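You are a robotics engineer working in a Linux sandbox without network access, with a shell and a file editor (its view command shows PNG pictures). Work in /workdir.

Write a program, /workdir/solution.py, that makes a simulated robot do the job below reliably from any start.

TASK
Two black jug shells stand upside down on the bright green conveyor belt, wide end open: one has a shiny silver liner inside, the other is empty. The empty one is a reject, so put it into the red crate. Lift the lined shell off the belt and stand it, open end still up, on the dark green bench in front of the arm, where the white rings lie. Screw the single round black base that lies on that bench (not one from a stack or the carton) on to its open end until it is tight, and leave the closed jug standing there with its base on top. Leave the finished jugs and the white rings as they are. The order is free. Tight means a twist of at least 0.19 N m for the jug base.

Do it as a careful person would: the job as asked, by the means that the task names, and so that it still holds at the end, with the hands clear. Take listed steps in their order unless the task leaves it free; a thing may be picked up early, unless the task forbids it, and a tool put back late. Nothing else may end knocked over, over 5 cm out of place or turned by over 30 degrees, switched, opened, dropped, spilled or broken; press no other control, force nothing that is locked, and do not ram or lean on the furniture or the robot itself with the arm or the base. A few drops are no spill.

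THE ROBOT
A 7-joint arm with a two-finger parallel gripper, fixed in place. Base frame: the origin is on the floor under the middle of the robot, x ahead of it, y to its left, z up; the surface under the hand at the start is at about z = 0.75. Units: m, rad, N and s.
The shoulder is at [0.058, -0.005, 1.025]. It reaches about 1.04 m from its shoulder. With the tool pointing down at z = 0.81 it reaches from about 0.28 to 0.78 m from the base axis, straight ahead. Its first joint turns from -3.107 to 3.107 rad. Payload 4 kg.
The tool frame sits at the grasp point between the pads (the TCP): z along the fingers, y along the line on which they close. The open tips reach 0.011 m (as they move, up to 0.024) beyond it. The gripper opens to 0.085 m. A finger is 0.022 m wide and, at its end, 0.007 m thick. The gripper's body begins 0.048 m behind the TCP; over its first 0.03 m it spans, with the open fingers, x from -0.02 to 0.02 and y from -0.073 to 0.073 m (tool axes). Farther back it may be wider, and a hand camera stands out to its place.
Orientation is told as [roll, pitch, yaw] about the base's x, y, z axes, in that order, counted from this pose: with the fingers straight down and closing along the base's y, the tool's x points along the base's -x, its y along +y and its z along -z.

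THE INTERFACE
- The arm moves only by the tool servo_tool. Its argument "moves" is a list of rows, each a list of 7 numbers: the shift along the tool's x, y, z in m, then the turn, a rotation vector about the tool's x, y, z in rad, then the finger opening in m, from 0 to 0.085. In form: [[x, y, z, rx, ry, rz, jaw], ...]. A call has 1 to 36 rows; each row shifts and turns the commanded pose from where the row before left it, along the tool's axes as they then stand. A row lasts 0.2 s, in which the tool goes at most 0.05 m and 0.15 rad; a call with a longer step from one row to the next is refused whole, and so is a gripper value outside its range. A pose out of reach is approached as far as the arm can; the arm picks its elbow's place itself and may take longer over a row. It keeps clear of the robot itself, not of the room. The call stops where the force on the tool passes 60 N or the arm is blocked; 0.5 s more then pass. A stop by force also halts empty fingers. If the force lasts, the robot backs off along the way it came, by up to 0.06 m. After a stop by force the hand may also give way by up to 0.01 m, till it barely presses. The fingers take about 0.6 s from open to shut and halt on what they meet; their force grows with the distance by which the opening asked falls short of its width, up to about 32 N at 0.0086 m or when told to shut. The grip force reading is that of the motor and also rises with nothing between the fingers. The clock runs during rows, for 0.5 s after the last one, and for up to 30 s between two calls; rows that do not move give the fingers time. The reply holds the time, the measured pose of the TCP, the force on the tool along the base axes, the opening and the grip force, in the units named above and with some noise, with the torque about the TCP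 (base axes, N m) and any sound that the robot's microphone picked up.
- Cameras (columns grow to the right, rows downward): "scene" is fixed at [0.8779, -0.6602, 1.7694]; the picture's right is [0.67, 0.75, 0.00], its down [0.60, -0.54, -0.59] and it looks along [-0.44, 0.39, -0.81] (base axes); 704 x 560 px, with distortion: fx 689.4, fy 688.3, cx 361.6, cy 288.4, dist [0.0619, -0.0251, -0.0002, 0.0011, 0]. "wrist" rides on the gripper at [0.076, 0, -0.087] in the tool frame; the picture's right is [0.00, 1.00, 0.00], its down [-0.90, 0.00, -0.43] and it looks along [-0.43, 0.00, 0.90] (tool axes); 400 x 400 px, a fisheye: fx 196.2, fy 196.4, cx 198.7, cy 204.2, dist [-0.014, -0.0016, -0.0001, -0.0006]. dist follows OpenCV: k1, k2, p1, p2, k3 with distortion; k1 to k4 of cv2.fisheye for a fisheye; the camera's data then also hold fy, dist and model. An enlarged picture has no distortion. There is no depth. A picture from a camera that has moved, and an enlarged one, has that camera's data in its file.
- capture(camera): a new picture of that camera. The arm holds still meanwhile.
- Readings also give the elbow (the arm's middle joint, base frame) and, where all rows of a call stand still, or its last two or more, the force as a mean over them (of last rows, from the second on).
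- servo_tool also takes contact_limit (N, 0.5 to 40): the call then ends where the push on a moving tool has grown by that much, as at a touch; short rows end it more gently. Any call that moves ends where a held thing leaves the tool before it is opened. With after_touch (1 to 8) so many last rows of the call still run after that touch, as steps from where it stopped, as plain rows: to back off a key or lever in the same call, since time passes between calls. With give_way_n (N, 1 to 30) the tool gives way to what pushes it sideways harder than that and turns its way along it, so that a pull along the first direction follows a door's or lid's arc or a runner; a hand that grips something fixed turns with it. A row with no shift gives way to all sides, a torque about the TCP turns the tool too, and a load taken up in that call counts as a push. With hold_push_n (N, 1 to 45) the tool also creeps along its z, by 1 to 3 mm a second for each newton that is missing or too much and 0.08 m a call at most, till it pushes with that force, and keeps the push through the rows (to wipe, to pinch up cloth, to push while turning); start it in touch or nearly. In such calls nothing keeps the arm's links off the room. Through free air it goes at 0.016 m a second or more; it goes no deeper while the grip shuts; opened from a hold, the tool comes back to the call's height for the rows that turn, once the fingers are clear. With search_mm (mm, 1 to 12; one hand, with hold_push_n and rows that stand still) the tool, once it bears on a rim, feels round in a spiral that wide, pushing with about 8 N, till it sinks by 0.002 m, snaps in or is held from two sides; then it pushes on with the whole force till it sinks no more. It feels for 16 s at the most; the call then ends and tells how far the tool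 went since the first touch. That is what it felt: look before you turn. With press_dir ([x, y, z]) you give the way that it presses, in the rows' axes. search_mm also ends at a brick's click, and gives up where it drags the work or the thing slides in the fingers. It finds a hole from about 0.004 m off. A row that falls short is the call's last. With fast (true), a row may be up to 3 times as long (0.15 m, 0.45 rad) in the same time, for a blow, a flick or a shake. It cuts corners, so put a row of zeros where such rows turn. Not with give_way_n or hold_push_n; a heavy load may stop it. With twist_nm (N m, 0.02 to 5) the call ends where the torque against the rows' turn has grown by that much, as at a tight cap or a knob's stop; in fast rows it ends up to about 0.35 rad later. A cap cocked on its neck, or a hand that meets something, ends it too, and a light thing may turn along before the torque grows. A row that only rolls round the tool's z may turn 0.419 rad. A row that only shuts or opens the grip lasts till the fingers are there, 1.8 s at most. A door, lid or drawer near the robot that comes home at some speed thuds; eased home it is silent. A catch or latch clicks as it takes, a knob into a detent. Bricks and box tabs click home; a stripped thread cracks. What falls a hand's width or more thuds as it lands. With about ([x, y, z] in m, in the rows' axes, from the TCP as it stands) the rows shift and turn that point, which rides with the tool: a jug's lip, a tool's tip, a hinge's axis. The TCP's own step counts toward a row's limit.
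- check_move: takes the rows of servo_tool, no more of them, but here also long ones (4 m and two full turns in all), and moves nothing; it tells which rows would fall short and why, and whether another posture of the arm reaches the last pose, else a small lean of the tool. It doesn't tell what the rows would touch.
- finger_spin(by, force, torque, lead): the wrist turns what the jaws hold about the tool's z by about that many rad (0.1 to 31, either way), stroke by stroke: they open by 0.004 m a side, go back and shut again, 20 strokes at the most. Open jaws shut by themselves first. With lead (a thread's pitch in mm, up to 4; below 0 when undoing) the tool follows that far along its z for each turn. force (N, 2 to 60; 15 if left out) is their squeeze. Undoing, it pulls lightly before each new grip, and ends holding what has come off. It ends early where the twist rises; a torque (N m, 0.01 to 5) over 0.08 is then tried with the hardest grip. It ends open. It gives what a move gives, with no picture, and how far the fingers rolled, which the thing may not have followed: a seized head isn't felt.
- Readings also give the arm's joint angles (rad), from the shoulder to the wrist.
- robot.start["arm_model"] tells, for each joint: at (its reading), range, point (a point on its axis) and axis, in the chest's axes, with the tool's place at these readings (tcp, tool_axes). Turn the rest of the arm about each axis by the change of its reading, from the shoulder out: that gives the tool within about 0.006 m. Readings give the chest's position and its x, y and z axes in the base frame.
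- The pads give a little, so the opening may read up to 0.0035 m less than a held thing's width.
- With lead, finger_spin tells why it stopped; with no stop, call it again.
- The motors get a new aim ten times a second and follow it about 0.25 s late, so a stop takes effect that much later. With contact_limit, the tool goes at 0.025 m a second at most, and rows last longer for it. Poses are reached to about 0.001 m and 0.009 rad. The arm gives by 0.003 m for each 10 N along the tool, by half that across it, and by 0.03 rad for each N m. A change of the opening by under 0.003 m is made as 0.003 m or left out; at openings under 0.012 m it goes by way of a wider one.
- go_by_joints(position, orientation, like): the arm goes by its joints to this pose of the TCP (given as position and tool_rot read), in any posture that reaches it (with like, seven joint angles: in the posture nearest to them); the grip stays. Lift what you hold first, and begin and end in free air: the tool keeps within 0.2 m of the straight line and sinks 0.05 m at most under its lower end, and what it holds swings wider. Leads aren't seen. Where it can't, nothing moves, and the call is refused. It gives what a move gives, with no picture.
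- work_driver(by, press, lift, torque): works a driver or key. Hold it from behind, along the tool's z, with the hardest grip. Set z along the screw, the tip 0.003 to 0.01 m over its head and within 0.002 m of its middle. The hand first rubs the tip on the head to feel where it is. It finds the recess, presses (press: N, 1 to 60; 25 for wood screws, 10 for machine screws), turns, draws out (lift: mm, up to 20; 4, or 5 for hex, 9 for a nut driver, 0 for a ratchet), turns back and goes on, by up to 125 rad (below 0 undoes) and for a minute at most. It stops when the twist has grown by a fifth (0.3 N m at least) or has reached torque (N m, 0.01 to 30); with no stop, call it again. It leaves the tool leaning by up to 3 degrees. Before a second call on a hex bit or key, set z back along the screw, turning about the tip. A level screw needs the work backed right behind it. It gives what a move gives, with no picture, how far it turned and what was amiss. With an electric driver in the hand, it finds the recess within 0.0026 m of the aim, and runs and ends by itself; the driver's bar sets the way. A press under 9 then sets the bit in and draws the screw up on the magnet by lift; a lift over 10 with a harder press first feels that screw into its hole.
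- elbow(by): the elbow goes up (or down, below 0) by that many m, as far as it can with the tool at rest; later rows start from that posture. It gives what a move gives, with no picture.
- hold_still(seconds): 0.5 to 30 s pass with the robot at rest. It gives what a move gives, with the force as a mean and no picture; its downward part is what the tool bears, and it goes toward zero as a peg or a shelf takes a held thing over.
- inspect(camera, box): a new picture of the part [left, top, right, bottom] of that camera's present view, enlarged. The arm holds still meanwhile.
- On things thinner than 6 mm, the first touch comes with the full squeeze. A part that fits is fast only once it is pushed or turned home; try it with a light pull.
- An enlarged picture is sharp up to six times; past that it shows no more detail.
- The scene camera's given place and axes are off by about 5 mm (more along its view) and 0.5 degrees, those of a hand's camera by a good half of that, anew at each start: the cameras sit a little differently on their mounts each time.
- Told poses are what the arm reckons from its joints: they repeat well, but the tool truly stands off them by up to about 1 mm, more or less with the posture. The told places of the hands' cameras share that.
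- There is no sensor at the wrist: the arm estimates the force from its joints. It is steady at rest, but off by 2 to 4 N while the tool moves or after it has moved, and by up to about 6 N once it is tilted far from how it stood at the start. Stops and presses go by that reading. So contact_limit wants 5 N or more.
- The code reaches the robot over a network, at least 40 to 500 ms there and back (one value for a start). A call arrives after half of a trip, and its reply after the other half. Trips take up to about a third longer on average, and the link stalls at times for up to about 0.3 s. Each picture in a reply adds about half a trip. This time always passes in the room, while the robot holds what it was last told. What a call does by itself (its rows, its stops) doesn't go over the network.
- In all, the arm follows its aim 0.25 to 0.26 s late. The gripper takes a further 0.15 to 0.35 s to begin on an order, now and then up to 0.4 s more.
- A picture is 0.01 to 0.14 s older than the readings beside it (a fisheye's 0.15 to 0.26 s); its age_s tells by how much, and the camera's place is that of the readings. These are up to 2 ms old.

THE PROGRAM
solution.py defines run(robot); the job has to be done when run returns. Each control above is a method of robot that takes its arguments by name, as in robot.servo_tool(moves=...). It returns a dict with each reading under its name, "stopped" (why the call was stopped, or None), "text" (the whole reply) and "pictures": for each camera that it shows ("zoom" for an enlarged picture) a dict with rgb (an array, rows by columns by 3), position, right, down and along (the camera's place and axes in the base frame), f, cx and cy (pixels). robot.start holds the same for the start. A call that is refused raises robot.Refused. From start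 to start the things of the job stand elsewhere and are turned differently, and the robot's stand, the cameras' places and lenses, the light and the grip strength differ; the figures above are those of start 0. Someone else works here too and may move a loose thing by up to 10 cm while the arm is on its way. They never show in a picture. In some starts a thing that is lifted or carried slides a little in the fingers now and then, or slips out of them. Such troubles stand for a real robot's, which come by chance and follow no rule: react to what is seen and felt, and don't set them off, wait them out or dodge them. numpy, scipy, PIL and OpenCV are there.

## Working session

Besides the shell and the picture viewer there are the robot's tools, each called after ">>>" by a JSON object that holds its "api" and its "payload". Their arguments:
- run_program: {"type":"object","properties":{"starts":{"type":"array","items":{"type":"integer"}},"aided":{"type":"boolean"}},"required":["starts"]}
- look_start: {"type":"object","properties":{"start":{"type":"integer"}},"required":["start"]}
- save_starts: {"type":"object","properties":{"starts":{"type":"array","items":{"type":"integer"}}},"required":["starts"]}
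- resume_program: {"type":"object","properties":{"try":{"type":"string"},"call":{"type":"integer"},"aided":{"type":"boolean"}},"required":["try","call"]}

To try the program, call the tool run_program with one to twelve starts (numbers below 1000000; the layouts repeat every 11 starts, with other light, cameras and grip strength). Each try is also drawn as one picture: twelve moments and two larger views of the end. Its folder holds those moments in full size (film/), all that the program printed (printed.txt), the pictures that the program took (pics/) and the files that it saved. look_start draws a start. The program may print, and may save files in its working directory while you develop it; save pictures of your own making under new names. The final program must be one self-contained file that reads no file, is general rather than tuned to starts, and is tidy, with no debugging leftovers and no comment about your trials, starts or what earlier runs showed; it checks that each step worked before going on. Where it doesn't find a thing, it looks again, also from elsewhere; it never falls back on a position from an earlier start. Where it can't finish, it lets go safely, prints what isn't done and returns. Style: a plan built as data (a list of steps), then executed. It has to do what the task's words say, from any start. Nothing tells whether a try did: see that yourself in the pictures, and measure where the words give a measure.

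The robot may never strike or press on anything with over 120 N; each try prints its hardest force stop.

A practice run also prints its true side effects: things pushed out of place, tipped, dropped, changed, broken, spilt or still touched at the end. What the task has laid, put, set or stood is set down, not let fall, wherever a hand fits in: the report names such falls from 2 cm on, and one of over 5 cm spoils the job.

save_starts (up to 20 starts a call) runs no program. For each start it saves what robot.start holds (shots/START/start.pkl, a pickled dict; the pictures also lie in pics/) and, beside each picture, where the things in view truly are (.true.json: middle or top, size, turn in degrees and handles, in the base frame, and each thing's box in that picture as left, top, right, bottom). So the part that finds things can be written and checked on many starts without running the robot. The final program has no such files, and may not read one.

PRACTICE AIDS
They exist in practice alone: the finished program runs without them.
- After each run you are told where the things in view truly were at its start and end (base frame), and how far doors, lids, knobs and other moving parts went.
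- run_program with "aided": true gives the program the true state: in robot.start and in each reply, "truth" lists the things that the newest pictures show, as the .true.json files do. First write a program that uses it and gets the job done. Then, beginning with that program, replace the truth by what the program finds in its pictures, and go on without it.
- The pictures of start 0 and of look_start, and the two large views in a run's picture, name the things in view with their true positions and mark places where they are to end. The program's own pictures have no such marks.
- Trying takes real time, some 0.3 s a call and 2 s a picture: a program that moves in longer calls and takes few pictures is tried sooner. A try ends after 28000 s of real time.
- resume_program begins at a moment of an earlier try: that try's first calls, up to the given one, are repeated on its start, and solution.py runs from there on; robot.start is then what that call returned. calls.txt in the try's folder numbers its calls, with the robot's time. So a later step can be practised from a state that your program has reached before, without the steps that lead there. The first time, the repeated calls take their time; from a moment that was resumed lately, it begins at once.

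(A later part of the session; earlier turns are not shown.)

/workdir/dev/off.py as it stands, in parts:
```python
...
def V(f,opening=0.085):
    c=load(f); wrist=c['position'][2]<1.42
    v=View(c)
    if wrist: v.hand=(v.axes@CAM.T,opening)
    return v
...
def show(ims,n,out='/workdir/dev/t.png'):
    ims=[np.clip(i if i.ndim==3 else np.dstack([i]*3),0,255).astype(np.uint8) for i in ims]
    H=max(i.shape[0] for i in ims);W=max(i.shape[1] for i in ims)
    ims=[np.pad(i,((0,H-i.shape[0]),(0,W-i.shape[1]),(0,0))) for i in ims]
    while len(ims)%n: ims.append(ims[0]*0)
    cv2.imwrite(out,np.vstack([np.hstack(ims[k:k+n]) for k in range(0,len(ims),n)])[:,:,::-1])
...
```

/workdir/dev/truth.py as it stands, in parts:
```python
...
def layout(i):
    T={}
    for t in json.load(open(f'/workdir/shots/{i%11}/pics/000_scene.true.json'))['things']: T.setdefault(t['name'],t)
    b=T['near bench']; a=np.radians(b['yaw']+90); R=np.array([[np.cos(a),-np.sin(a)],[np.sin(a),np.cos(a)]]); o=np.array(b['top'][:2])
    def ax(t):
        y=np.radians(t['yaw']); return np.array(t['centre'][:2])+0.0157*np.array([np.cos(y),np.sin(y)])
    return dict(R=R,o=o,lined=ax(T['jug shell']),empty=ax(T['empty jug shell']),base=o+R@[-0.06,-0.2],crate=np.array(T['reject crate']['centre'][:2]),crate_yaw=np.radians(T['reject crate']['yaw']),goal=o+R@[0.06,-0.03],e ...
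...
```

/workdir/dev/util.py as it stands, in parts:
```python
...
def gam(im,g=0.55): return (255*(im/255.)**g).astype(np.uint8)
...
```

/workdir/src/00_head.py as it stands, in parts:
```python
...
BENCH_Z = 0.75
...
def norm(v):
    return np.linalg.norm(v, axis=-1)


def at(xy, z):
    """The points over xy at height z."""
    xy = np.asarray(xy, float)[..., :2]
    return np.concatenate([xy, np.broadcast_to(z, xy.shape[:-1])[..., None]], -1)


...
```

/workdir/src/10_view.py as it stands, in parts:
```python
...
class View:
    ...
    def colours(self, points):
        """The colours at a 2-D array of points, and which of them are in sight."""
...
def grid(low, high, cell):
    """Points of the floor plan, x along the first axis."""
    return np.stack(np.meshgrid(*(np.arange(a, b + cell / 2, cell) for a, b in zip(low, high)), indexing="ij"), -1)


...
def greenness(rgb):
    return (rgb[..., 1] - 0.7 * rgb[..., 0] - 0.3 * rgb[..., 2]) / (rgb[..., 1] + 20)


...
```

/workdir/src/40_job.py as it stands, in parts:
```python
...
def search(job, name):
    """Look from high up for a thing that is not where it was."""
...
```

```bash
cd /workdir && cat src/40_job.py
```

```text
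# ---------------------------------------------------------------- looking

ROOM_PLAN = ((-0.25, -0.85), (1.0, 0.75))
SURVEY_Z = 1.19
PINCH_JAW = 0.024
HEXAGON_JAW = 0.03
WIDE_JAW = 0.085
WRIST_RANGE = 2.6
SEATED_FLANGE = 0.0044
CARRY_LIFT = 0.025
PINCHES = np.radians([[25, 0], [60, 12], [65, 24], [70, 36], [75, 48]])

Hold = namedtuple("Hold", "name offset attitude")


class Job:
    """The robot, and what it has found out so far."""

    def __init__(self, robot):
        self.robot = robot
        self.arm = Arm(robot)
        self.camera_shift = np.zeros(3)
        self.views = []
        self.places = {}
        self.first_places = {}
        self.crate = None
        self.spot = None
        self.hold = None

    def wrist_view(self, picture):
        axes = self.arm.axes
        return View(picture, (axes, self.arm.opening), axes @ self.camera_shift)

    def look(self):
        return self.wrist_view(self.robot.capture(camera="wrist")["pictures"]["wrist"])

    def look_closer(self, view, centre, radius):
        """An enlarged picture of a level circle that the present view shows."""
        u, v, _ = view.pixels(at(centre[:2] + radius * unit(np.linspace(0, 2 * np.pi, 24)), centre[2]))
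        box = np.clip([u.min(), v.min(), u.max(), v.max()], 0, view.rgb.shape[0] - 1).astype(int).tolist()
        return self.wrist_view(self.robot.inspect(camera="wrist", box=box)["pictures"]["zoom"])

    def look_at_scene(self):
        return View(self.robot.capture(camera="scene")["pictures"]["scene"])

    def look_round(self, headings, reach=0.36):
        """Pictures from high up, in these directions from the arm's own axis."""
        arm, views = self.arm, []
        if abs(headings[0] - arm.heading(arm.place)) > abs(headings[-1] - arm.heading(arm.place)):
            headings = headings[::-1]
        for heading in headings:
            place = arm.out(heading, reach, SURVEY_Z)
            arm.swing(place, arm.axes_for(place, -np.pi / 2))
            views.append(self.look())
        return views


def sight_base(view, guess):
    """The middle of the base's flange near a guess, or None."""
    for place, _ in find_bases([view], grid_round(guess, 0.2, 0.002), guess[2], 0.3):
        centre, share = fit_circle(view, place, guess[2], BASE_RADIUS, rising_edge)
        DBG("base", place, _, centre, share)
        if share > 0.35:
            return centre
    return None


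def sight_rim(view, guess):
    """The middle of the rim of a standing shell near a guess, or None."""
    for place, _ in find_rims([view], grid_round(guess, 0.14, 0.002), guess[2], 0.3):
        centre, share = fit_circle(view, place, guess[2], RIM_RADIUS, light_line)
        DBG("rim", place, _, centre, share)
        if share > 0.25 and norm(place - guess[:2]) < 0.06:
            return centre
    return None


def shell_name(views, rim):
    shine = liner_shine(views, rim)
    DBG("shine", rim, shine)
    return None if shine is None else "lined shell" if shine > 0.3 else "empty shell"


def search(job, name):
    """Look from high up for a thing that is not where it was."""
    arm, last = job.arm, job.places[name]
    places, views = grid_round(last, 0.33, 0.003), []
    draw_back(job)
    for aside in (0.25, 0.65, -0.15):
        views += job.look_round([arm.heading(last) + aside])
        if name == "base":
            found = [place for place, _ in find_bases(views, places, last[2], 0.5)]
        else:
            found = [place for place, _ in find_rims(views, places, last[2], 0.45)
                     if shell_name(views, at(place, last[2])) == name]
        DBG("search", name, found)
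        if found:
            return at(found[0], last[2])
    raise Trouble(f"the {name} is not to be seen")


def home_in(job, name, go_near, sight):
    """Go near a thing and look, until it is where it was expected; gives its middle and the picture."""
    for _ in range(5):
        guess = job.places[name]
        go_near(guess)
        view = job.look()
        centre = sight(view, guess)
        job.places[name] = search(job, name) if centre is None else at(centre, guess[2])
        if centre is not None and norm(job.places[name] - guess) < 0.015:
            return centre, view
    raise Trouble(f"the {name} cannot be pinned down")


def draw_back(job):
    """Bring the hand up and straight in towards the arm, where it can swing round freely."""
    arm = job.arm
    if arm.reach(arm.place) > 0.45:
        place = arm.out(arm.heading(arm.place), 0.4, 1.12)
        arm.swing(place, arm.axes_for(place, np.clip(arm.roll, -WRIST_RANGE, WRIST_RANGE)))


# ---------------------------------------------------------------- handling the shells

def pinch_pose(arm, rim):
    """Where to pinch a standing shell's wall: near the arm if that is in reach, else from the side, leaning."""
    for around, lean in PINCHES:
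        axes = arm.axes_for(rim, around - np.pi / 2) @ turned([0.0, lean, 0.0])
        wall = rim + RIM_RADIUS * axes[:, 1]
        if arm.stretch(wall + 0.05 * UP, axes) < FULL_STRETCH:
            return wall, axes
    raise Trouble("the shell is out of reach")


def lift_shell(job, name):
    """Pinch a standing shell by its wall and lift it just clear."""
    arm = job.arm
    arm.jaw = PINCH_JAW

    def go_near(rim):
        wall, axes = pinch_pose(arm, rim)
        arm.swing(wall + 0.05 * UP, axes)

    home_in(job, name, go_near, sight_rim)
    rim, axes = job.places[name], arm.axes
    wall = rim + RIM_RADIUS * axes[:, 1]
    depth = 0.002 if name == "lined shell" else max(0.03 - 0.043 * axes[2, 0], 0.002)
    arm.move(wall + 0.035 * UP)
    arm.feel(wall - depth * UP, step=0.005, limit=9.0)
    if arm.place[2] > wall[2] + 0.006:
        raise Trouble("the fingers met the shell's rim")
    arm.set_jaw(0.0)
    if not 0.0015 < arm.opening < 0.014:
        raise Trouble("the shell's wall is not between the fingers")
    job.hold = Hold(name, (rim - arm.place) @ axes, arm.attitude(rim, axes))
    arm.rise(arm.place[2] + CARRY_LIFT, 0.005)
    view = job.look()
    guess = arm.place + arm.axes @ job.hold.offset
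    centre, share = fit_circle(view, guess, guess[2], RIM_RADIUS, light_line)
    DBG("in hand", centre - guess, share, arm.opening)


def hold_pose(job, centre):
    """The tool's pose that puts the middle of the held thing's top at centre."""
    axes = job.arm.axes_for(centre, *job.hold.attitude)
    return centre - axes @ job.hold.offset, axes


def check_hold(job):
    if job.arm.opening < 0.0015:
        raise Trouble(f"the {job.hold.name} has slipped out of the fingers")


def set_shell_down(job, top):
    """Lower the held shell until it stands with its top there, and let go of it."""
    arm = job.arm
    place, axes = hold_pose(job, top)
    if arm.place[2] < place[2] + 0.04 or not arm.feel(place + 0.02 * UP, axes, step=0.005):
        arm.feel(place - 0.001 * UP, axes)
    DBG("set down", arm.place - place)
    check_hold(job)
    if arm.place[2] > place[2] + 0.05:
        arm.rise(arm.place[2] + 0.03, 0.01)
        raise Trouble("the shell met something on its way down")
    job.places[job.hold.name], job.hold = top, None
    arm.set_jaw(PINCH_JAW)
    arm.rise(CLEAR_Z, 0.02)


# ---------------------------------------------------------------- the steps

def take_posture(job, attempt):
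    """Elbow up and the wrist in the middle of its range, close to the arm's own axis."""
    arm = job.arm
    heading = float(arm.heading(arm.place))
    place = arm.out(heading, 0.32 + 0.03 * attempt, SURVEY_Z)
    arm.move(place)
    arm.reading = job.robot.go_by_joints(position=place.tolist(), orientation=[0.0, 0.0, wrap(heading + np.pi / 2)],
                                         like=[heading, 0.05, 0.0, 1.35, 0.0, 1.75, -np.pi / 2])
    if arm.reading["stopped"]:
        raise Trouble(arm.reading["stopped"])


def survey(job, attempt):
    job.views = job.look_round(np.arange(-1.4, 0.8, 0.7) + 0.23 * attempt, 0.36 + 0.02 * attempt)
    views = job.views + [job.look_at_scene()]
    places = grid(*ROOM_PLAN, 0.003)
    for place, _ in find_rims(views, places, BELT_Z + SHELL_HEIGHT, 0.45)[:2]:
        rim = at(place, BELT_Z + SHELL_HEIGHT)
        DBG("survey rim", rim, _)
        job.places[shell_name(views, rim)] = rim
    for place, _ in find_bases(views, places, BENCH_Z + FLANGE_HEIGHT, 0.5)[:1]:
        DBG("survey base", place, _)
        job.places["base"] = at(place, BENCH_Z + FLANGE_HEIGHT)
    job.crate = find_crate(views, grid(*ROOM_PLAN, 0.005))
    job.first_places = dict(job.places)
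    if len(job.places) < 3 or job.crate is None:
        raise Trouble("not everything is to be seen")


def calibrate_camera(job, attempt):
    """Find how the wrist camera truly sits, from three looks at the base with the hand turned."""
    arm = job.arm
    arm.jaw, job.camera_shift = WIDE_JAW, np.zeros(3)
    terms, centres = [], []
    for roll in (0.0, 1.25, 2.5):
        centre, _ = home_in(job, "base", lambda base: arm.swing(base + 0.045 * UP, arm.axes_for(base, roll)), sight_base)
        centres.append(centre - (BENCH_Z + FLANGE_HEIGHT) * UP)
        terms.append(np.hstack([np.eye(3)[:, :2], -arm.axes]))
    terms, centres = np.vstack(terms), np.hstack(centres)
    fit = np.linalg.lstsq(terms, centres, rcond=None)[0]
    DBG("calibration", fit, terms @ fit - centres)
    if np.abs(terms @ fit - centres).max() > 0.001 or norm(fit[2:]) > 0.02:
        raise Trouble("the looks at the base do not agree")
    job.places["base"], job.camera_shift = at(fit, BENCH_Z + FLANGE_HEIGHT), fit[2:]


def choose_spot(job, attempt):
    """The freest place on the bench, with room for the hand left beside the base."""
    arm, base = job.arm, job.places["base"]
    views = job.look_round([(arm.heading(base) + arm.heading(job.places["lined shell"])) / 2 + 0.2 * attempt])
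    places = grid_round(base, 0.5, 0.003)
    room = np.minimum(bench_room(views, places, base), norm(places - base[:2]) - 0.115)
    room *= (np.abs(arm.reach(places) - 0.45) < 0.1) & (norm(places - job.places["lined shell"][:2]) < 0.42)
    job.spot = places[np.unravel_index(room.argmax(), room.shape)]
    DBG("room", room.max(), job.spot)
    if room.max() < 0.06:
        raise Trouble("there is no room on the bench")


def stand_shell_on_bench(job, attempt):
    arm, rim = job.arm, at(job.spot, BENCH_Z + SHELL_HEIGHT)
    lift_shell(job, "lined shell")
    arm.move(*hold_pose(job, at(rim, BELT_Z + SHELL_HEIGHT + CARRY_LIFT)), step=0.02)
    set_shell_down(job, rim)
    home_in(job, "lined shell", lambda rim: go_beside_rim(job, rim, bearing(arm.axes[:, 0])), sight_rim)


def go_beside_rim(job, rim, facing):
    """Bring the camera over a rim, with the fingers well to one side of it."""
    job.arm.swing(rim + at(-0.135 * unit(facing), 0.06), pointing_down(facing), rim[2] + 0.06, step=0.048)


def pick_base(job):
    """Take the base by the hexagon in its recess."""
    arm = job.arm
    arm.jaw = WIDE_JAW

    def go_near(base):
        to_shell = job.places["lined shell"] - base
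        roll = wrap(bearing(to_shell) + np.pi * (norm(to_shell[:2]) < 0.2) - arm.heading(base))
        arm.swing(base + 0.045 * UP, arm.axes_for(base, np.clip(roll, -2.2, 2.2)))

    centre, view = home_in(job, "base", go_near, sight_base)
    hexagon = at(centre, BENCH_Z + HEXAGON_HEIGHT)
    flats, clearness = hexagon_turn(job.look_closer(view, hexagon, 0.03), hexagon)
    DBG("hexagon", flats, clearness)
    facing = bearing(arm.axes[:, 0])
    axes = pointing_down(facing + wrap(flats - np.pi / 2 - facing, np.pi / 3))
    arm.jaw = HEXAGON_JAW
    for aside in (0.0, 0.0012, -0.0012, 0.0024, -0.0024):
        over = hexagon + aside * axes[:, 1] + tip_length(HEXAGON_JAW) * UP
        arm.move(over + 0.003 * UP, axes, within=0.0008)
        arm.feel(over - 0.0062 * UP, axes, step=0.001)
        DBG("recess", aside, arm.place - over)
        if arm.place[2] < over[2] - 0.0045:
            break
        arm.move(at(arm.place, over[2] + 0.003))
    else:
        raise Trouble("the fingers do not get into the base's recess")
    arm.set_jaw(0.0)
    if abs(arm.opening - HEXAGON_WIDTH) > 0.003:
        raise Trouble("the base's hexagon is not between the fingers")
    job.hold = Hold("base", (job.places["base"] - arm.place) @ axes, arm.attitude(hexagon, axes))


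def base_in_hand(job, view):
    """The middle of the held base's flange, in the tool's frame."""
    arm = job.arm
    guess = arm.place + arm.axes @ job.hold.offset
    centre, share = fit_circle(view, guess, guess[2], BASE_RADIUS, rising_edge)
    DBG("held", arm.axes.T @ (centre - arm.place), share)
    if share < 0.25 or arm.opening < 0.02:
        raise Trouble("the base does not sit in the fingers")
    return arm.axes.T @ (centre - arm.place) * [1, 0, 1]


def seat_base(job, attempt):
    arm = job.arm
    pick_base(job)
    arm.rise(arm.place[2] + CARRY_LIFT, 0.005)
    rim = job.places["lined shell"]
    facing = bearing(rim - arm.place)
    if norm(rim[:2] - arm.place[:2]) > 0.2:
        arm.move(at(rim[:2] - 0.19 * unit(facing), arm.place[2]))
    _, view = home_in(job, "lined shell", lambda rim: go_beside_rim(job, rim, facing), sight_rim)
    axes = pointing_down(facing)
    seat = job.places["lined shell"] + SEATED_FLANGE * UP - axes @ base_in_hand(job, view)
    for aside in [np.zeros(2), *(0.002 * unit(np.radians([0, 180, 90, 270]))), *(0.004 * unit(np.arange(6.0)))]:
        arm.move(seat + at(aside, 0.025), axes)
        touched = arm.feel(seat + at(aside, -0.006), axes, step=0.002)
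        DBG("seated", arm.place - seat, touched)
        check_hold(job)
        if arm.place[2] < seat[2] + 0.0025:
            break
    else:
        raise Trouble("the base does not go into the shell")
    job.hold, job.places["base"] = None, job.places["lined shell"] + 0.003 * UP
    arm.set_jaw(HEXAGON_JAW + 0.001)
    arm.rise(seat[2] + 0.025, 0.01)


def press_on_base(job):
    """Set the spread fingertips on the base, with the wrist wound back; gives the height of its flange."""
    arm = job.arm
    arm.jaw = WIDE_JAW
    flange, _ = home_in(job, "base", lambda base: arm.swing(base + 0.045 * UP, arm.axes_for(base, WRIST_RANGE)), sight_base)
    arm.move(flange + 0.022 * UP, within=0.001)
    arm.feel(flange + 0.01 * UP)
    return flange[2]


def ease_off(arm):
    arm.servo([[0, 0, -0.005, 0, 0, 0]] * 6)


def screw_base(job, attempt):
    arm = job.arm
    first = press_on_base(job)
    arm.spin(2 * WRIST_RANGE, 0.2, hold_push_n=12)
    twists = []
    for stroke in range(3):
        ease_off(arm)
        press_on_base(job)
        arm.servo([np.zeros(6)] * 5, hold_push_n=33)
        while arm.roll > -WRIST_RANGE and not (len(twists) > 9 and np.mean(twists[-10:]) > 0.25):
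            arm.spin(0.1 if sum(twists[-2:]) > 0.3 else 0.29, 0.1, hold_push_n=33)
            twists.append(arm.reading["wrist_torque"][2])
        DBG("twists", twists, np.mean(twists[-10:]))
        if np.mean(twists[-10:]) > 0.25:
            break
    ease_off(arm)
    last, _ = home_in(job, "base", lambda base: arm.swing(base + 0.045 * UP, arm.axes), sight_base)
    DBG("sink", first - last[2])


def crate_shell(job, attempt):
    arm = job.arm
    lift_shell(job, "empty shell")
    start, crate = job.first_places["lined shell"], job.crate[0]
    top = BENCH_Z + CRATE_HEIGHT + SHELL_HEIGHT + 0.04
    heading = arm.heading(start) + 0.05
    arm.move(*hold_pose(job, arm.out(heading, arm.reach(start) - 0.08, start[2] + CARRY_LIFT)), step=0.02)
    way = [arm.out(heading, arm.reach(start) - 0.1, top), arm.out(heading + 0.2, 0.42, top), arm.out(arm.heading(crate), 0.42, top), at(crate, top)]
    arm.travel([hold_pose(job, p) for p in way], 0.048)
    job.look()
    set_shell_down(job, at(crate, BELT_Z + SHELL_HEIGHT))
    sight_rim(job.look(), job.places["empty shell"])


def stand_clear(job, attempt):
    draw_back(job)
    job.look_round([job.arm.heading(job.places["base"]) + 0.5])


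# ---------------------------------------------------------------- the plan

Step = namedtuple("Step", "aim action tries needs")

PLAN = [
    Step("take the working posture", take_posture, 3, []),
    Step("find the shells, the base and the crate", survey, 3, [take_posture]),
    Step("calibrate the wrist camera on the base", calibrate_camera, 4, [survey]),
    Step("choose a place on the bench", choose_spot, 3, [calibrate_camera]),
    Step("stand the lined shell on the bench", stand_shell_on_bench, 6, [choose_spot]),
    Step("set the base on the lined shell", seat_base, 10, [stand_shell_on_bench]),
    Step("screw the base tight", screw_base, 1, [seat_base]),
    Step("put the empty shell into the crate", crate_shell, 3, [survey]),
    Step("take the hand clear", stand_clear, 2, [survey]),
]


def let_go(job):
    """Put back what the hand still holds, or note where it lost it, and take the hand up."""
    arm, hold = job.arm, job.hold
    DBG(job.look() and job.look_at_scene() and "pictures")
    if hold and arm.opening > 0.0015:
        place, axes = hold_pose(job, job.places[hold.name])
        arm.swing(place + CARRY_LIFT * UP, axes, arm.place[2], step=0.02)
        arm.feel(place, axes)
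    elif hold:
        job.places[hold.name] = at(arm.place + arm.axes @ hold.offset, job.places[hold.name][2])
    job.hold = None
    arm.set_jaw(min(WIDE_JAW, max(PINCH_JAW, arm.opening + 0.004)))
    arm.rise(CLEAR_Z, 0.02)


def execute(job, step):
    for attempt in range(step.tries):
        try:
            step.action(job, attempt)
            return True
        except (Trouble, job.robot.Refused) as trouble:
            print(f"Trying to {step.aim}: {trouble}"[:110])
            let_go(job)
    return False


def run(robot):
    job, done = Job(robot), []
    for step in PLAN:
        if all(need in done for need in step.needs) and execute(job, step):
            done.append(step.action)
        else:
            print(f"Not done: {step.aim}")
```

```bash
cd /workdir && cat dev/log.py dev/res.py dev/off.py dev/sm.py dev/lg.py dev/lt.sh dev/tile.py dev/mk.sh
```

```text
_run = run
class _Log:
    def __init__(s, robot):
        s._r = robot; s.Refused = robot.Refused; s.start = robot.start; s.f = open('log.txt', 'w'); s.n = 0
    def __getattr__(s, name):
        fn = getattr(s._r, name)
        def call(**k):
            import inspect as I
            st = [f.function for f in I.stack(0)[1:] if f.function not in ('run', 'call', '<module>', 'servo', 'follow', '<listcomp>','_run_code','_run_module_as_main','travel','execute','attempt')]
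            st = st[:st.index('main')] if 'main' in st else st
            try: r = fn(**k)
            except Exception as e:
                s.f.write(f'REFUSED {name} {e}\n'); s.f.flush(); raise
            s.n += 1
            o = {a: (len(b) if a == 'moves' else b) for a, b in k.items() if a not in ('like', 'orientation', 'position')}
            t = f"{s.n} {'<'.join(st[:3])} {name if name != 'servo_tool' else ''}{list(o.values())}"
            if 'position' in r and name not in ('capture', 'inspect'):
                t += f" t{r['time_s']} {r['position']} {r['tool_rot']} F{r['ft_force']} Tz {r['wrist_torque'][2]} o {r['opening']} {r['finger_force']} q{[round(q, 1) for q in r['joint angles']]}"
                T = [x for x in r.get('truth', []) if x['name'] in ("jug shell", 'jug base', 'empty jug shell') and not (x['name'] == 'jug base' and x['tilt'] == 180 and abs(x['centre'][2] - 0.761) < 0.0015)]
                if T: t += ' || ' + ' '.join(f"{x['name'][:5]}{x['centre']}{x['yaw']:.0f}/{x['tilt']}" for x in T)
            known = ('time_s', 'position', 'tool_rot', 'ft_force', 'wrist_torque', 'opening', 'finger_force', 'joint', 'elbow', 'chest', 'mean force')
            if name not in ('capture', 'inspect'):
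                t += ''.join(' !! ' + l[:150] for l in r['text'].splitlines() if not l.startswith(known))
            s.f.write(t.replace(', ', ',') + '\n'); s.f.flush()
            return r
        return call
def run(robot):
    import builtins
    L = _Log(robot)
    def p(*a):
        builtins.print(*a); L.f.write('# ' + ' '.join(map(str, a)) + '\n'); L.f.flush()
    def d(*a):
        L.f.write('## ' + ' '.join(str(np.round(x, 4).tolist()) if isinstance(x, (np.ndarray, float)) else str(x) for x in a) + '\n'); L.f.flush()
    globals()['print'] = p; globals()['DBG'] = d
    _run(L)

def resumed(robot, jaw, shift):
    r = robot.hold_still(seconds=0.5); r['arm_model'] = {'point': [[0.06, 0.0, 0]]}; robot.start = r
    job = Job(robot); job.arm.jaw = jaw; job.camera_shift = np.array(shift)
    return job, job.arm
import sys,glob,time
sys.path.insert(0,'/workdir/dev')
from util import load,gam
from truth import layout,start
for f in sorted(glob.glob('/workdir/src/*.py')): exec(compile(open(f).read(),f,'exec'))
def DBG(*a): pass
CAM=np.array([[0,1,0],[-0.9025,0,-0.4306],[-0.4306,0,0.9025]]).T
def V(f,opening=0.085):
    c=load(f); wrist=c['position'][2]<1.42
    v=View(c)
    if wrist: v.hand=(v.axes@CAM.T,opening)
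    return v
def pics(run,kind='*'): return [f for f in sorted(glob.glob(f'/workdir/runs/{run}/pics/*_{kind}.png')) if '/000_' not in f]
def show(ims,n,out='/workdir/dev/t.png'):
    ims=[np.clip(i if i.ndim==3 else np.dstack([i]*3),0,255).astype(np.uint8) for i in ims]
    H=max(i.shape[0] for i in ims);W=max(i.shape[1] for i in ims)
    ims=[np.pad(i,((0,H-i.shape[0]),(0,W-i.shape[1]),(0,0))) for i in ims]
    while len(ims)%n: ims.append(ims[0]*0)
    cv2.imwrite(out,np.vstack([np.hstack(ims[k:k+n]) for k in range(0,len(ims),n)])[:,:,::-1])
np.set_printoptions(precision=4,suppress=True,linewidth=200)
import sys,glob,re
for d in sorted(glob.glob(f'/workdir/runs/{sys.argv[1]}_start*'),key=lambda s:int(s.split('start')[1])):
    L=open(d+'/log.txt').read().splitlines(); out=[]; n=0
    for l in L:
        m=re.match(r'(\d+) ',l)
        if m: n=m.group(1)
        if re.match(r'## ('+sys.argv[2]+')',l) or l.startswith('# '):
            l=re.sub(r"-?\d+\.\d{5,}",lambda m:m.group(0)[:6],l); l=re.sub(r'Trying to (\w+ \w+ \w+)[^:]*:',r'\1:',l)
            out.append(f"@{n}"+l.lstrip('#').replace(', ',',')[:110])
    print(d.split('/')[-1],' '.join(out))
import sys,re
f=open(f'/workdir/runs/{sys.argv[1]}/log.txt').read().splitlines()
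a,b=int(sys.argv[2]),int(sys.argv[3]); opt=sys.argv[4] if len(sys.argv)>4 else ''
n=0
for l in f:
    m=re.match(r'(\d+) ',l)
    if m: n=int(m.group(1))
    if a<=n<=b:
        if 'q' not in opt: l=re.sub(r' q\[[^\]]*\]','',l)
        if 't' not in opt: l=re.sub(r' \|\| [^!]*',' ',l)
        if 'e' not in opt: l=re.sub(r'empty\[[^ ]*','',l)
        if 'r' not in opt: l=re.sub(r'\] \[[^,]*,[^,]*,([^\]]*)\] F',r'] y\1 F',l)
        if 'd' in opt and m and '!!' not in l: continue
        l=re.sub(r'^(\d+ [a-z_]+)(<[a-z_]+)?(<[a-z_]+)?',r'\1',l)
        l=re.sub(r"; the commanded pose.*","",l).replace("the force on the tool changed by as much as was asked","touch"); l=re.sub(r"\d+\.\d{5,}",lambda m:m.group(0)[:6],l)
        print(l[:300])
#!/bin/bash
python /workdir/dev/lg.py "$@" | grep -v "capture\|inspect\|^# \|## pictures" | sed 's/ y[-0-9.]* F/ F/; s/Tz [-0-9.]* //; s/<<lambda>//; s/ !! stops so far[^!]*/ /'
import sys,cv2,numpy as np
out=sys.argv[1]; n=int(sys.argv[2]); g=float(sys.argv[3]); S=int(sys.argv[4])
ims=[]
for f in sys.argv[5:]:
    im=cv2.imread(f); 
    s=S/max(im.shape[:2]); im=cv2.resize(im,None,fx=s,fy=s,interpolation=cv2.INTER_CUBIC if s>1 else cv2.INTER_AREA)
    im=(255*(im/255.)**g).astype(np.uint8)
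    o=np.zeros((S,S,3),np.uint8); o[:im.shape[0],:im.shape[1]]=im[:S,:S]
    cv2.putText(o,'/'.join(f.split('/')[-3:])[-38:],(3,14),0,0.45,(0,255,255),1); ims.append(o)
while len(ims)%n: ims.append(ims[0]*0)
cv2.imwrite(out,np.vstack([np.hstack(ims[k:k+n]) for k in range(0,len(ims),n)]))
#!/bin/bash
cd /workdir && cat src/*.py "$@" dev/log.py > solution.py && python -m py_compile solution.py && rm -rf __pycache__
```

View /workdir/start0/pics/000_scene.png

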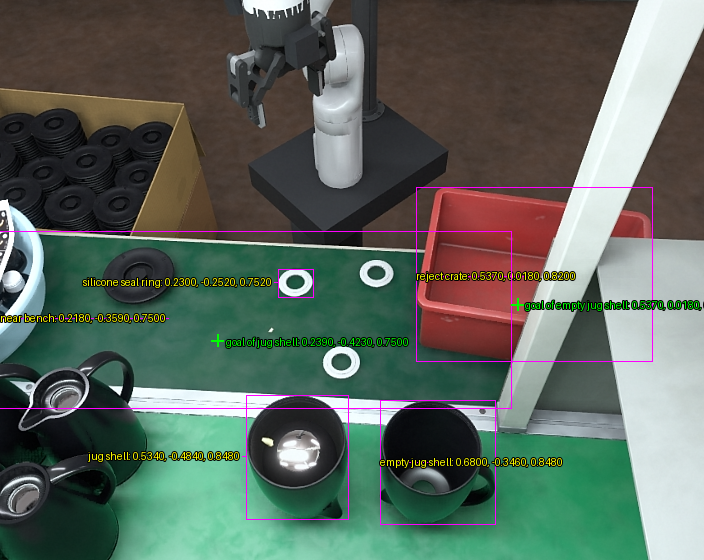

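```bash
cd /workdir && ls runs | tail -30 && ls runs/018_start8 runs/018_start8/pics && cat dev/truth.py dev/util.py
```

```text
004_start2
005_start2
006_start2
007_start2
011_start12
011_start15
011_start20
011_start25
011_start6
011_start7
012_start2
012_start6
013_start2
014_start2
015_start0
015_start1
015_start3
015_start6
016_start0
016_start1
016_start4
016_start6
017_start6
018_start0
018_start10
018_start5
018_start6
018_start8
018_start9
019_start6
runs/018_start8:
calls.txt
film
film.png
log.txt
pics
printed.txt
solution.py

runs/018_start8/pics:
000_scene.json
000_scene.png
000_wrist.json
000_wrist.png
005_wrist.json
005_wrist.png
007_wrist.json
007_wrist.png
010_wrist.json
010_wrist.png
012_wrist.json
012_wrist.png
013_scene.json
013_scene.png
017_wrist.json
017_wrist.png
020_wrist.json
020_wrist.png
022_wrist.json
022_wrist.png
025_wrist.json
025_wrist.png
028_wrist.json
028_wrist.png
034_wrist.json
034_wrist.png
036_wrist.json
036_wrist.png
038_scene.json
038_scene.png
043_wrist.json
043_wrist.png
045_wrist.json
045_wrist.png
051_wrist.json
051_wrist.png
059_wrist.json
059_wrist.png
062_wrist.json
062_wrist.png
063_zoom.json
063_zoom.png
071_wrist.json
071_wrist.png
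072_scene.json
072_scene.png
077_wrist.json
077_wrist.png
080_wrist.json
080_wrist.png
083_wrist.json
083_wrist.png
084_zoom.json
084_zoom.png
091_wrist.json
091_wrist.png
092_scene.json
092_scene.png
097_wrist.json
097_wrist.png
100_wrist.json
100_wrist.png
101_zoom.json
101_zoom.png
120_wrist.json
120_wrist.png
121_scene.json
121_scene.png
125_wrist.json
125_wrist.png
126_zoom.json
126_zoom.png
150_wrist.json
150_wrist.png
151_scene.json
151_scene.png
155_wrist.json
155_wrist.png
156_zoom.json
156_zoom.png
179_wrist.json
179_wrist.png
181_scene.json
181_scene.png
185_wrist.json
185_wrist.png
188_wrist.json
188_wrist.png
190_wrist.json
190_wrist.png
192_wrist.json
192_wrist.png
193_wrist.json
193_wrist.png
194_scene.json
194_scene.png
197_wrist.json
197_wrist.png
200_wrist.json
200_wrist.png
202_wrist.json
202_wrist.png
204_wrist.json
204_wrist.png
205_wrist.json
205_wrist.png
206_scene.json
206_scene.png
209_wrist.json
209_wrist.png
211_wrist.json
211_wrist.png
214_wrist.json
214_wrist.png
216_wrist.json
216_wrist.png
217_wrist.json
217_wrist.png
218_scene.json
218_scene.png
221_wrist.json
221_wrist.png
223_wrist.json
223_wrist.png
226_wrist.json
226_wrist.png
228_wrist.json
228_wrist.png
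229_wrist.json
229_wrist.png
230_scene.json
230_scene.png
233_wrist.json
233_wrist.png
235_wrist.json
235_wrist.png
237_wrist.json
237_wrist.png
240_wrist.json
240_wrist.png
241_wrist.json
241_wrist.png
242_scene.json
242_scene.png
245_wrist.json
245_wrist.png
250_wrist.json
250_wrist.png
254_wrist.json
254_wrist.png
259_wrist.json
259_wrist.png
261_wrist.json
261_wrist.png
import json,numpy as np,pickle
def layout(i):
    T={}
    for t in json.load(open(f'/workdir/shots/{i%11}/pics/000_scene.true.json'))['things']: T.setdefault(t['name'],t)
    b=T['near bench']; a=np.radians(b['yaw']+90); R=np.array([[np.cos(a),-np.sin(a)],[np.sin(a),np.cos(a)]]); o=np.array(b['top'][:2])
    def ax(t):
        y=np.radians(t['yaw']); return np.array(t['centre'][:2])+0.0157*np.array([np.cos(y),np.sin(y)])
    return dict(R=R,o=o,lined=ax(T['jug shell']),empty=ax(T['empty jug shell']),base=o+R@[-0.06,-0.2],crate=np.array(T['reject crate']['centre'][:2]),crate_yaw=np.radians(T['reject crate']['yaw']),goal=o+R@[0.06,-0.03],empty_yaw=T['empty jug shell']['yaw'])
def start(i): return pickle.load(open(f'/workdir/shots/{i}/start.pkl','rb'))
import json,cv2,numpy as np,sys
sys.path.insert(0,'/workdir/dev')
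from lib import project
def load(f):
    f=f.replace('.png','').replace('.json','')
    c=json.load(open(f+'.json'))
    for k in ('position','right','down','along','dist'):
        if k in c: c[k]=np.array(c[k],float)
    c['rgb']=cv2.imread(f+'.png')[:,:,::-1].copy(); return c
def rect(c,centre,half,res):
    n=int(2*half/res); g=(np.arange(n)-n/2)*res
    X,Y=np.meshgrid(g,g,indexing='ij')
    P=np.stack([X+centre[0],Y+centre[1],X*0+centre[2]],-1)
    uv=project(c,P).astype(np.float32)
    return cv2.remap(c['rgb'],uv[...,0],uv[...,1],cv2.INTER_CUBIC)
def gam(im,g=0.55): return (255*(im/255.)**g).astype(np.uint8)
def ray(c,u,v):
    m=c.get('model')
    K=np.array([[c['f'],0,c['cx']],[0,c.get('fy',c['f']),c['cy']],[0,0,1]])
    p=np.array([[[u,v]]],float)
    if m=='fisheye': x,y=cv2.fisheye.undistortPoints(p,K,c['dist']).ravel()
    else: x,y=cv2.undistortPoints(p,K,c.get('dist')).ravel()
    d=c['along']+x*c['right']+y*c['down']; return d/np.linalg.norm(d)
def hit(c,u,v,z):
    d=ray(c,u,v); return c['position']+d*(z-c['position'][2])/d[2]
```

```bash
cd /workdir && cat > dev/t1.py <<'EOF'
exec(open('/workdir/dev/off.py').read())
import re,os
ims=[]
for d in sorted(glob.glob('/workdir/runs/01[568]_start*')):
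    L=open(d+'/log.txt').read().splitlines()
    c=[l.split()[0] for l in L if 'choose_spot' in l and 'capture' in l]
    if not c: print(d,'none'); continue
    s=int(d.split('start')[1]); lay=layout(s)
    v=V(f'{d}/pics/{int(c[0]):03d}_wrist.png')
    pl=grid((-0.3,-0.45),(0.5,0.55),0.003); P=lay['o']+pl@lay['R'].T
    rgb,seen=v.colours(at(P,BENCH_Z))
    g=greenness(cv2.GaussianBlur(rgb,(0,0),1.0))
    im=gam(rgb*seen[...,None],0.7); ims.append(im)
    print(d,c[0], 'arm hub in bench frame',(np.array([0.06,0])-lay['o'])@lay['R'])
show(ims,4)
EOF
python dev/t1.py
```

```text
Traceback (most recent call last):
  File "/workdir/dev/t1.py", line 9, in <module>
    v=V(f'{d}/pics/{int(c[0]):03d}_wrist.png')
  File "<string>", line 9, in V
  File "/workdir/dev/util.py", line 6, in load
    c=json.load(open(f+'.json'))
                ~~~~^^^^^^^^^^^
FileNotFoundError: [Errno 2] No such file or directory: '/workdir/runs/015_start0/pics/022_wrist.json'
```

View /workdir/dev/t.png

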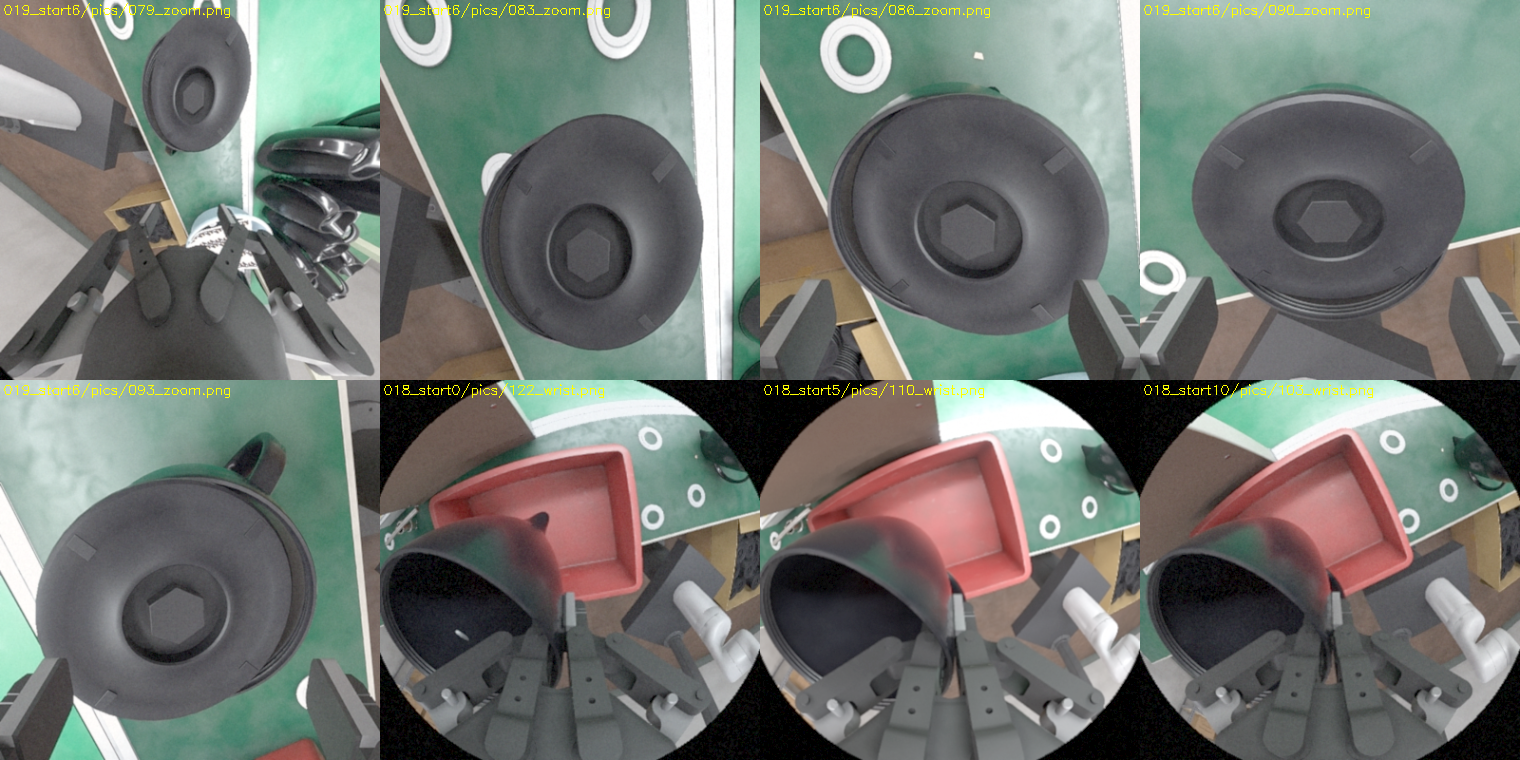

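```bash
cd /workdir && cat >> dev/off.py <<'EOF'
import re,os
def shots(d):
    """[(call, who, file, opening)] for each picture of a run"""
    if not d.startswith('/'): d='/workdir/runs/'+d
    L=open(d+'/log.txt').read().splitlines(); F=[f for f in sorted(glob.glob(d+'/pics/*.png')) if '/000_' not in f]
    out=[];o=0.085
    for l in L:
        m=re.search(r' o ([-0-9.]+) ',l)
        if m and re.match(r'\d+ ',l): o=float(m.group(1))
        if re.match(r'\d+ \S+ (capture|inspect)',l): out.append([int(l.split()[0]),l.split()[1],None,o])
    F=F[len(F)-len(out):]
    for a,f in zip(out,F): a[2]=f
    return out
EOF
cat > dev/t1.py <<'EOF'
exec(open('/workdir/dev/off.py').read())
ims=[]
for d in sorted(glob.glob('/workdir/runs/01[568]_start*')):
    c=[s for s in shots(d) if 'choose_spot' in s[1]]
    if not c: print(d,'none'); continue
    s=int(d.split('start')[1]); lay=layout(s)
    v=V(c[0][2])
    pl=grid((-0.3,-0.45),(0.5,0.55),0.003); P=lay['o']+pl@lay['R'].T
    rgb,seen=v.colours(at(P,BENCH_Z))
    im=gam(rgb*seen[...,None],0.7); ims.append(im)
    print(d,c[0][0], 'arm hub in bench frame',(np.array([0.06,0])-lay['o'])@lay['R'])
show(ims,4)
EOF
python dev/t1.py
```

```text
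/workdir/runs/015_start0 22 arm hub in bench frame [-0.3656  0.1421]
/workdir/runs/015_start1 22 arm hub in bench frame [-0.298  0.1  ]
/workdir/runs/015_start3 22 arm hub in bench frame [-0.298  0.1  ]
/workdir/runs/015_start6 22 arm hub in bench frame [-0.3656  0.1421]
/workdir/runs/016_start0 19 arm hub in bench frame [-0.3656  0.1421]
/workdir/runs/016_start1 19 arm hub in bench frame [-0.298  0.1  ]
/workdir/runs/016_start4 19 arm hub in bench frame [-0.348  0.2  ]
/workdir/runs/016_start6 19 arm hub in bench frame [-0.3656  0.1421]
/workdir/runs/018_start0 19 arm hub in bench frame [-0.3656  0.1421]
/workdir/runs/018_start10 19 arm hub in bench frame [-0.348  0.2  ]
/workdir/runs/018_start5 19 arm hub in bench frame [-0.3656  0.1421]
/workdir/runs/018_start6 19 arm hub in bench frame [-0.3656  0.1421]
/workdir/runs/018_start8 20 arm hub in bench frame [-0.3663  0.1923]
/workdir/runs/018_start9 19 arm hub in bench frame [-0.348  0.2  ]
```

View /workdir/dev/t.png

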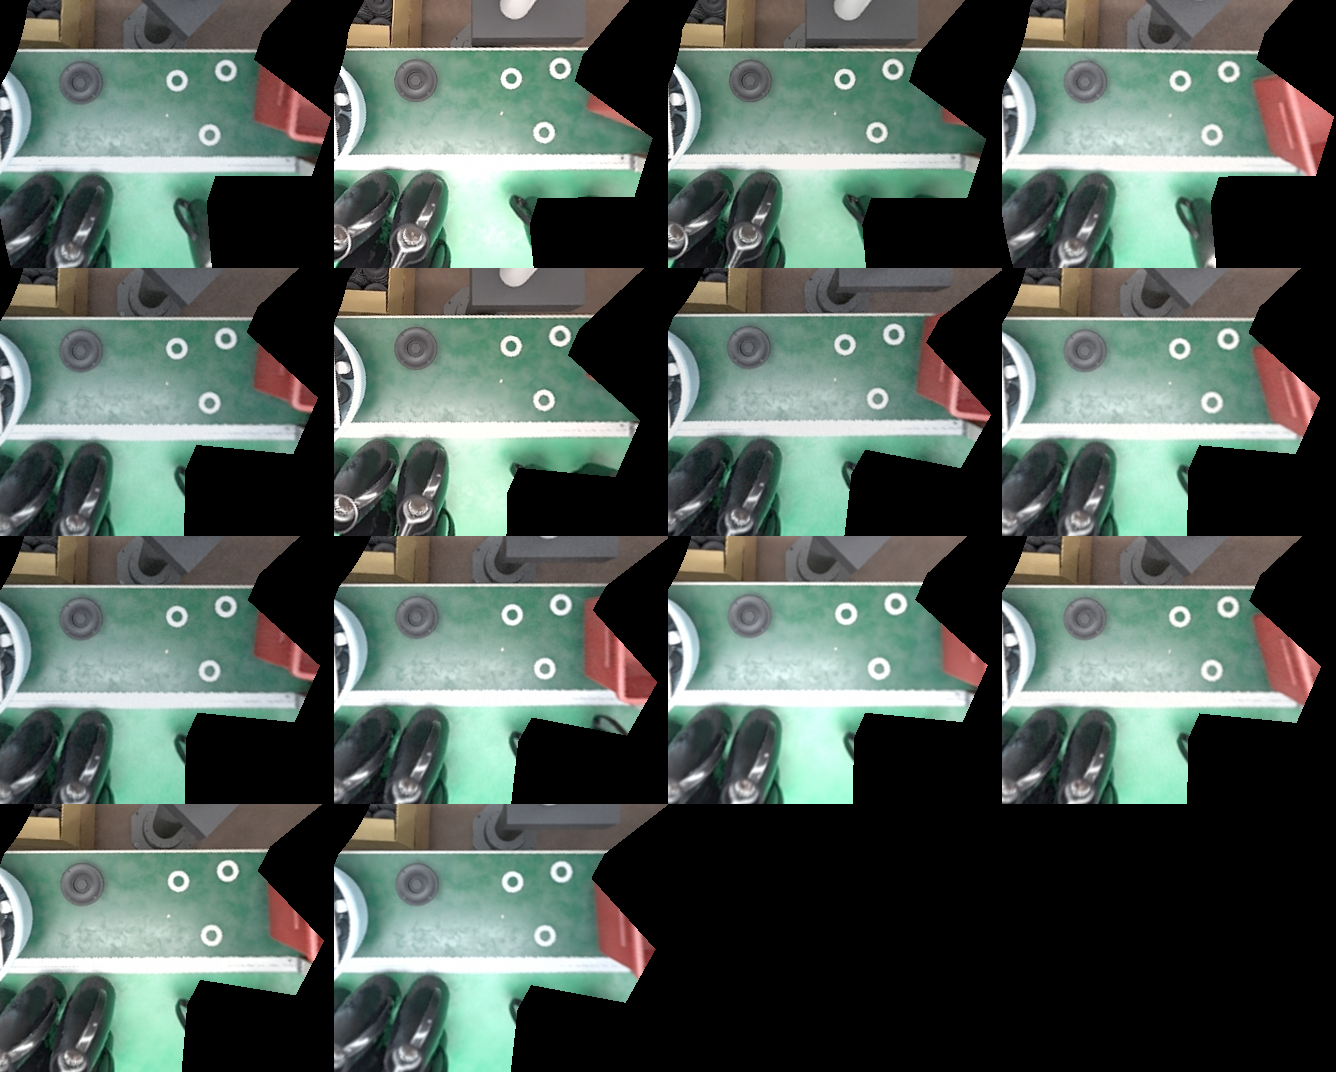

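```bash
cd /workdir && cat > dev/t1.py <<'EOF'
exec(open('/workdir/dev/off.py').read())
ims=[]
for d in sorted(glob.glob('/workdir/runs/01[568]_start*')):
    c=[s for s in shots(d) if 'choose_spot' in s[1]]
    s=int(d.split('start')[1]); lay=layout(s)
    v=V(c[0][2])
    pl=grid((-0.3,-0.45),(0.5,0.55),0.003); P=lay['o']+pl@lay['R'].T
    rgb,seen=v.colours(at(P,BENCH_Z)); rgb=cv2.GaussianBlur(rgb,(0,0),1.0)
    g=greenness(rgb)
    gl=(pl[...,0]>0.04)&(pl[...,0]<0.14)&(pl[...,1]>-0.2)&(pl[...,1]<0.03)
    rail=(pl[...,0]>0.178)&(pl[...,0]<0.195)&(pl[...,1]>-0.2)&(pl[...,1]<0.2)
    ring=np.abs(norm(pl-[-0.068,0.085])-0.024)<0.003
    print(s,'glare',np.percentile(g[gl],[0,5]),np.percentile(rgb[gl].min(-1),99).round(),'rail',np.percentile(g[rail],[50,99]),np.percentile(rgb[rail].min(-1),5).round(),'ring',np.percentile(g[ring],[10,50]),np.median(rgb[ring].min(-1)).round())
    ims.append(np.clip(g*1000,0,255)*seen)
show(ims,4)
EOF
python dev/t1.py
```

```text
0 glare [0.0923 0.1045] 162.0 rail [0.0103 0.0174] 225.0 ring [0.0302 0.0843] 150.0
1 glare [0.0774 0.0898] 190.0 rail [0.0001 0.0012] 254.0 ring [0.0056 0.0197] 235.0
3 glare [0.0986 0.1114] 144.0 rail [-0.0044  0.0084] 231.0 ring [0.0179 0.0492] 192.0
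6 glare [0.061  0.0857] 205.0 rail [-0.0068 -0.0015] 244.0 ring [0.0122 0.0619] 185.0
0 glare [0.0942 0.1045] 157.0 rail [0.0103 0.017 ] 221.0 ring [0.0309 0.0821] 145.0
1 glare [0.0696 0.083 ] 181.0 rail [0.0051 0.0067] 247.0 ring [-0.0048  0.0094] 222.0
4 glare [0.0794 0.0904] 169.0 rail [0.0003 0.0139] 218.0 ring [0.0163 0.038 ] 192.0
6 glare [0.0705 0.0867] 200.0 rail [0.0016 0.0044] 249.0 ring [0.0113 0.0566] 186.0
0 glare [0.0947 0.1044] 158.0 rail [0.0102 0.0171] 220.0 ring [0.0292 0.0814] 149.0
10 glare [0.0855 0.0954] 186.0 rail [0.0001 0.0053] 253.0 ring [0.0088 0.0158] 239.0
5 glare [0.0765 0.093 ] 216.0 rail [-0.      0.0015] 254.0 ring [0.0048 0.0069] 250.0
6 glare [0.0718 0.0863] 199.0 rail [0.0015 0.0042] 249.0 ring [0.0121 0.0567] 191.0
8 glare [0.0874 0.0949] 187.0 rail [0.0004 0.0056] 252.0 ring [0.0073 0.0114] 243.0
9 glare [0.0978 0.1088] 190.0 rail [0.0008 0.0237] 249.0 ring [0.0245 0.0307] 236.0
```

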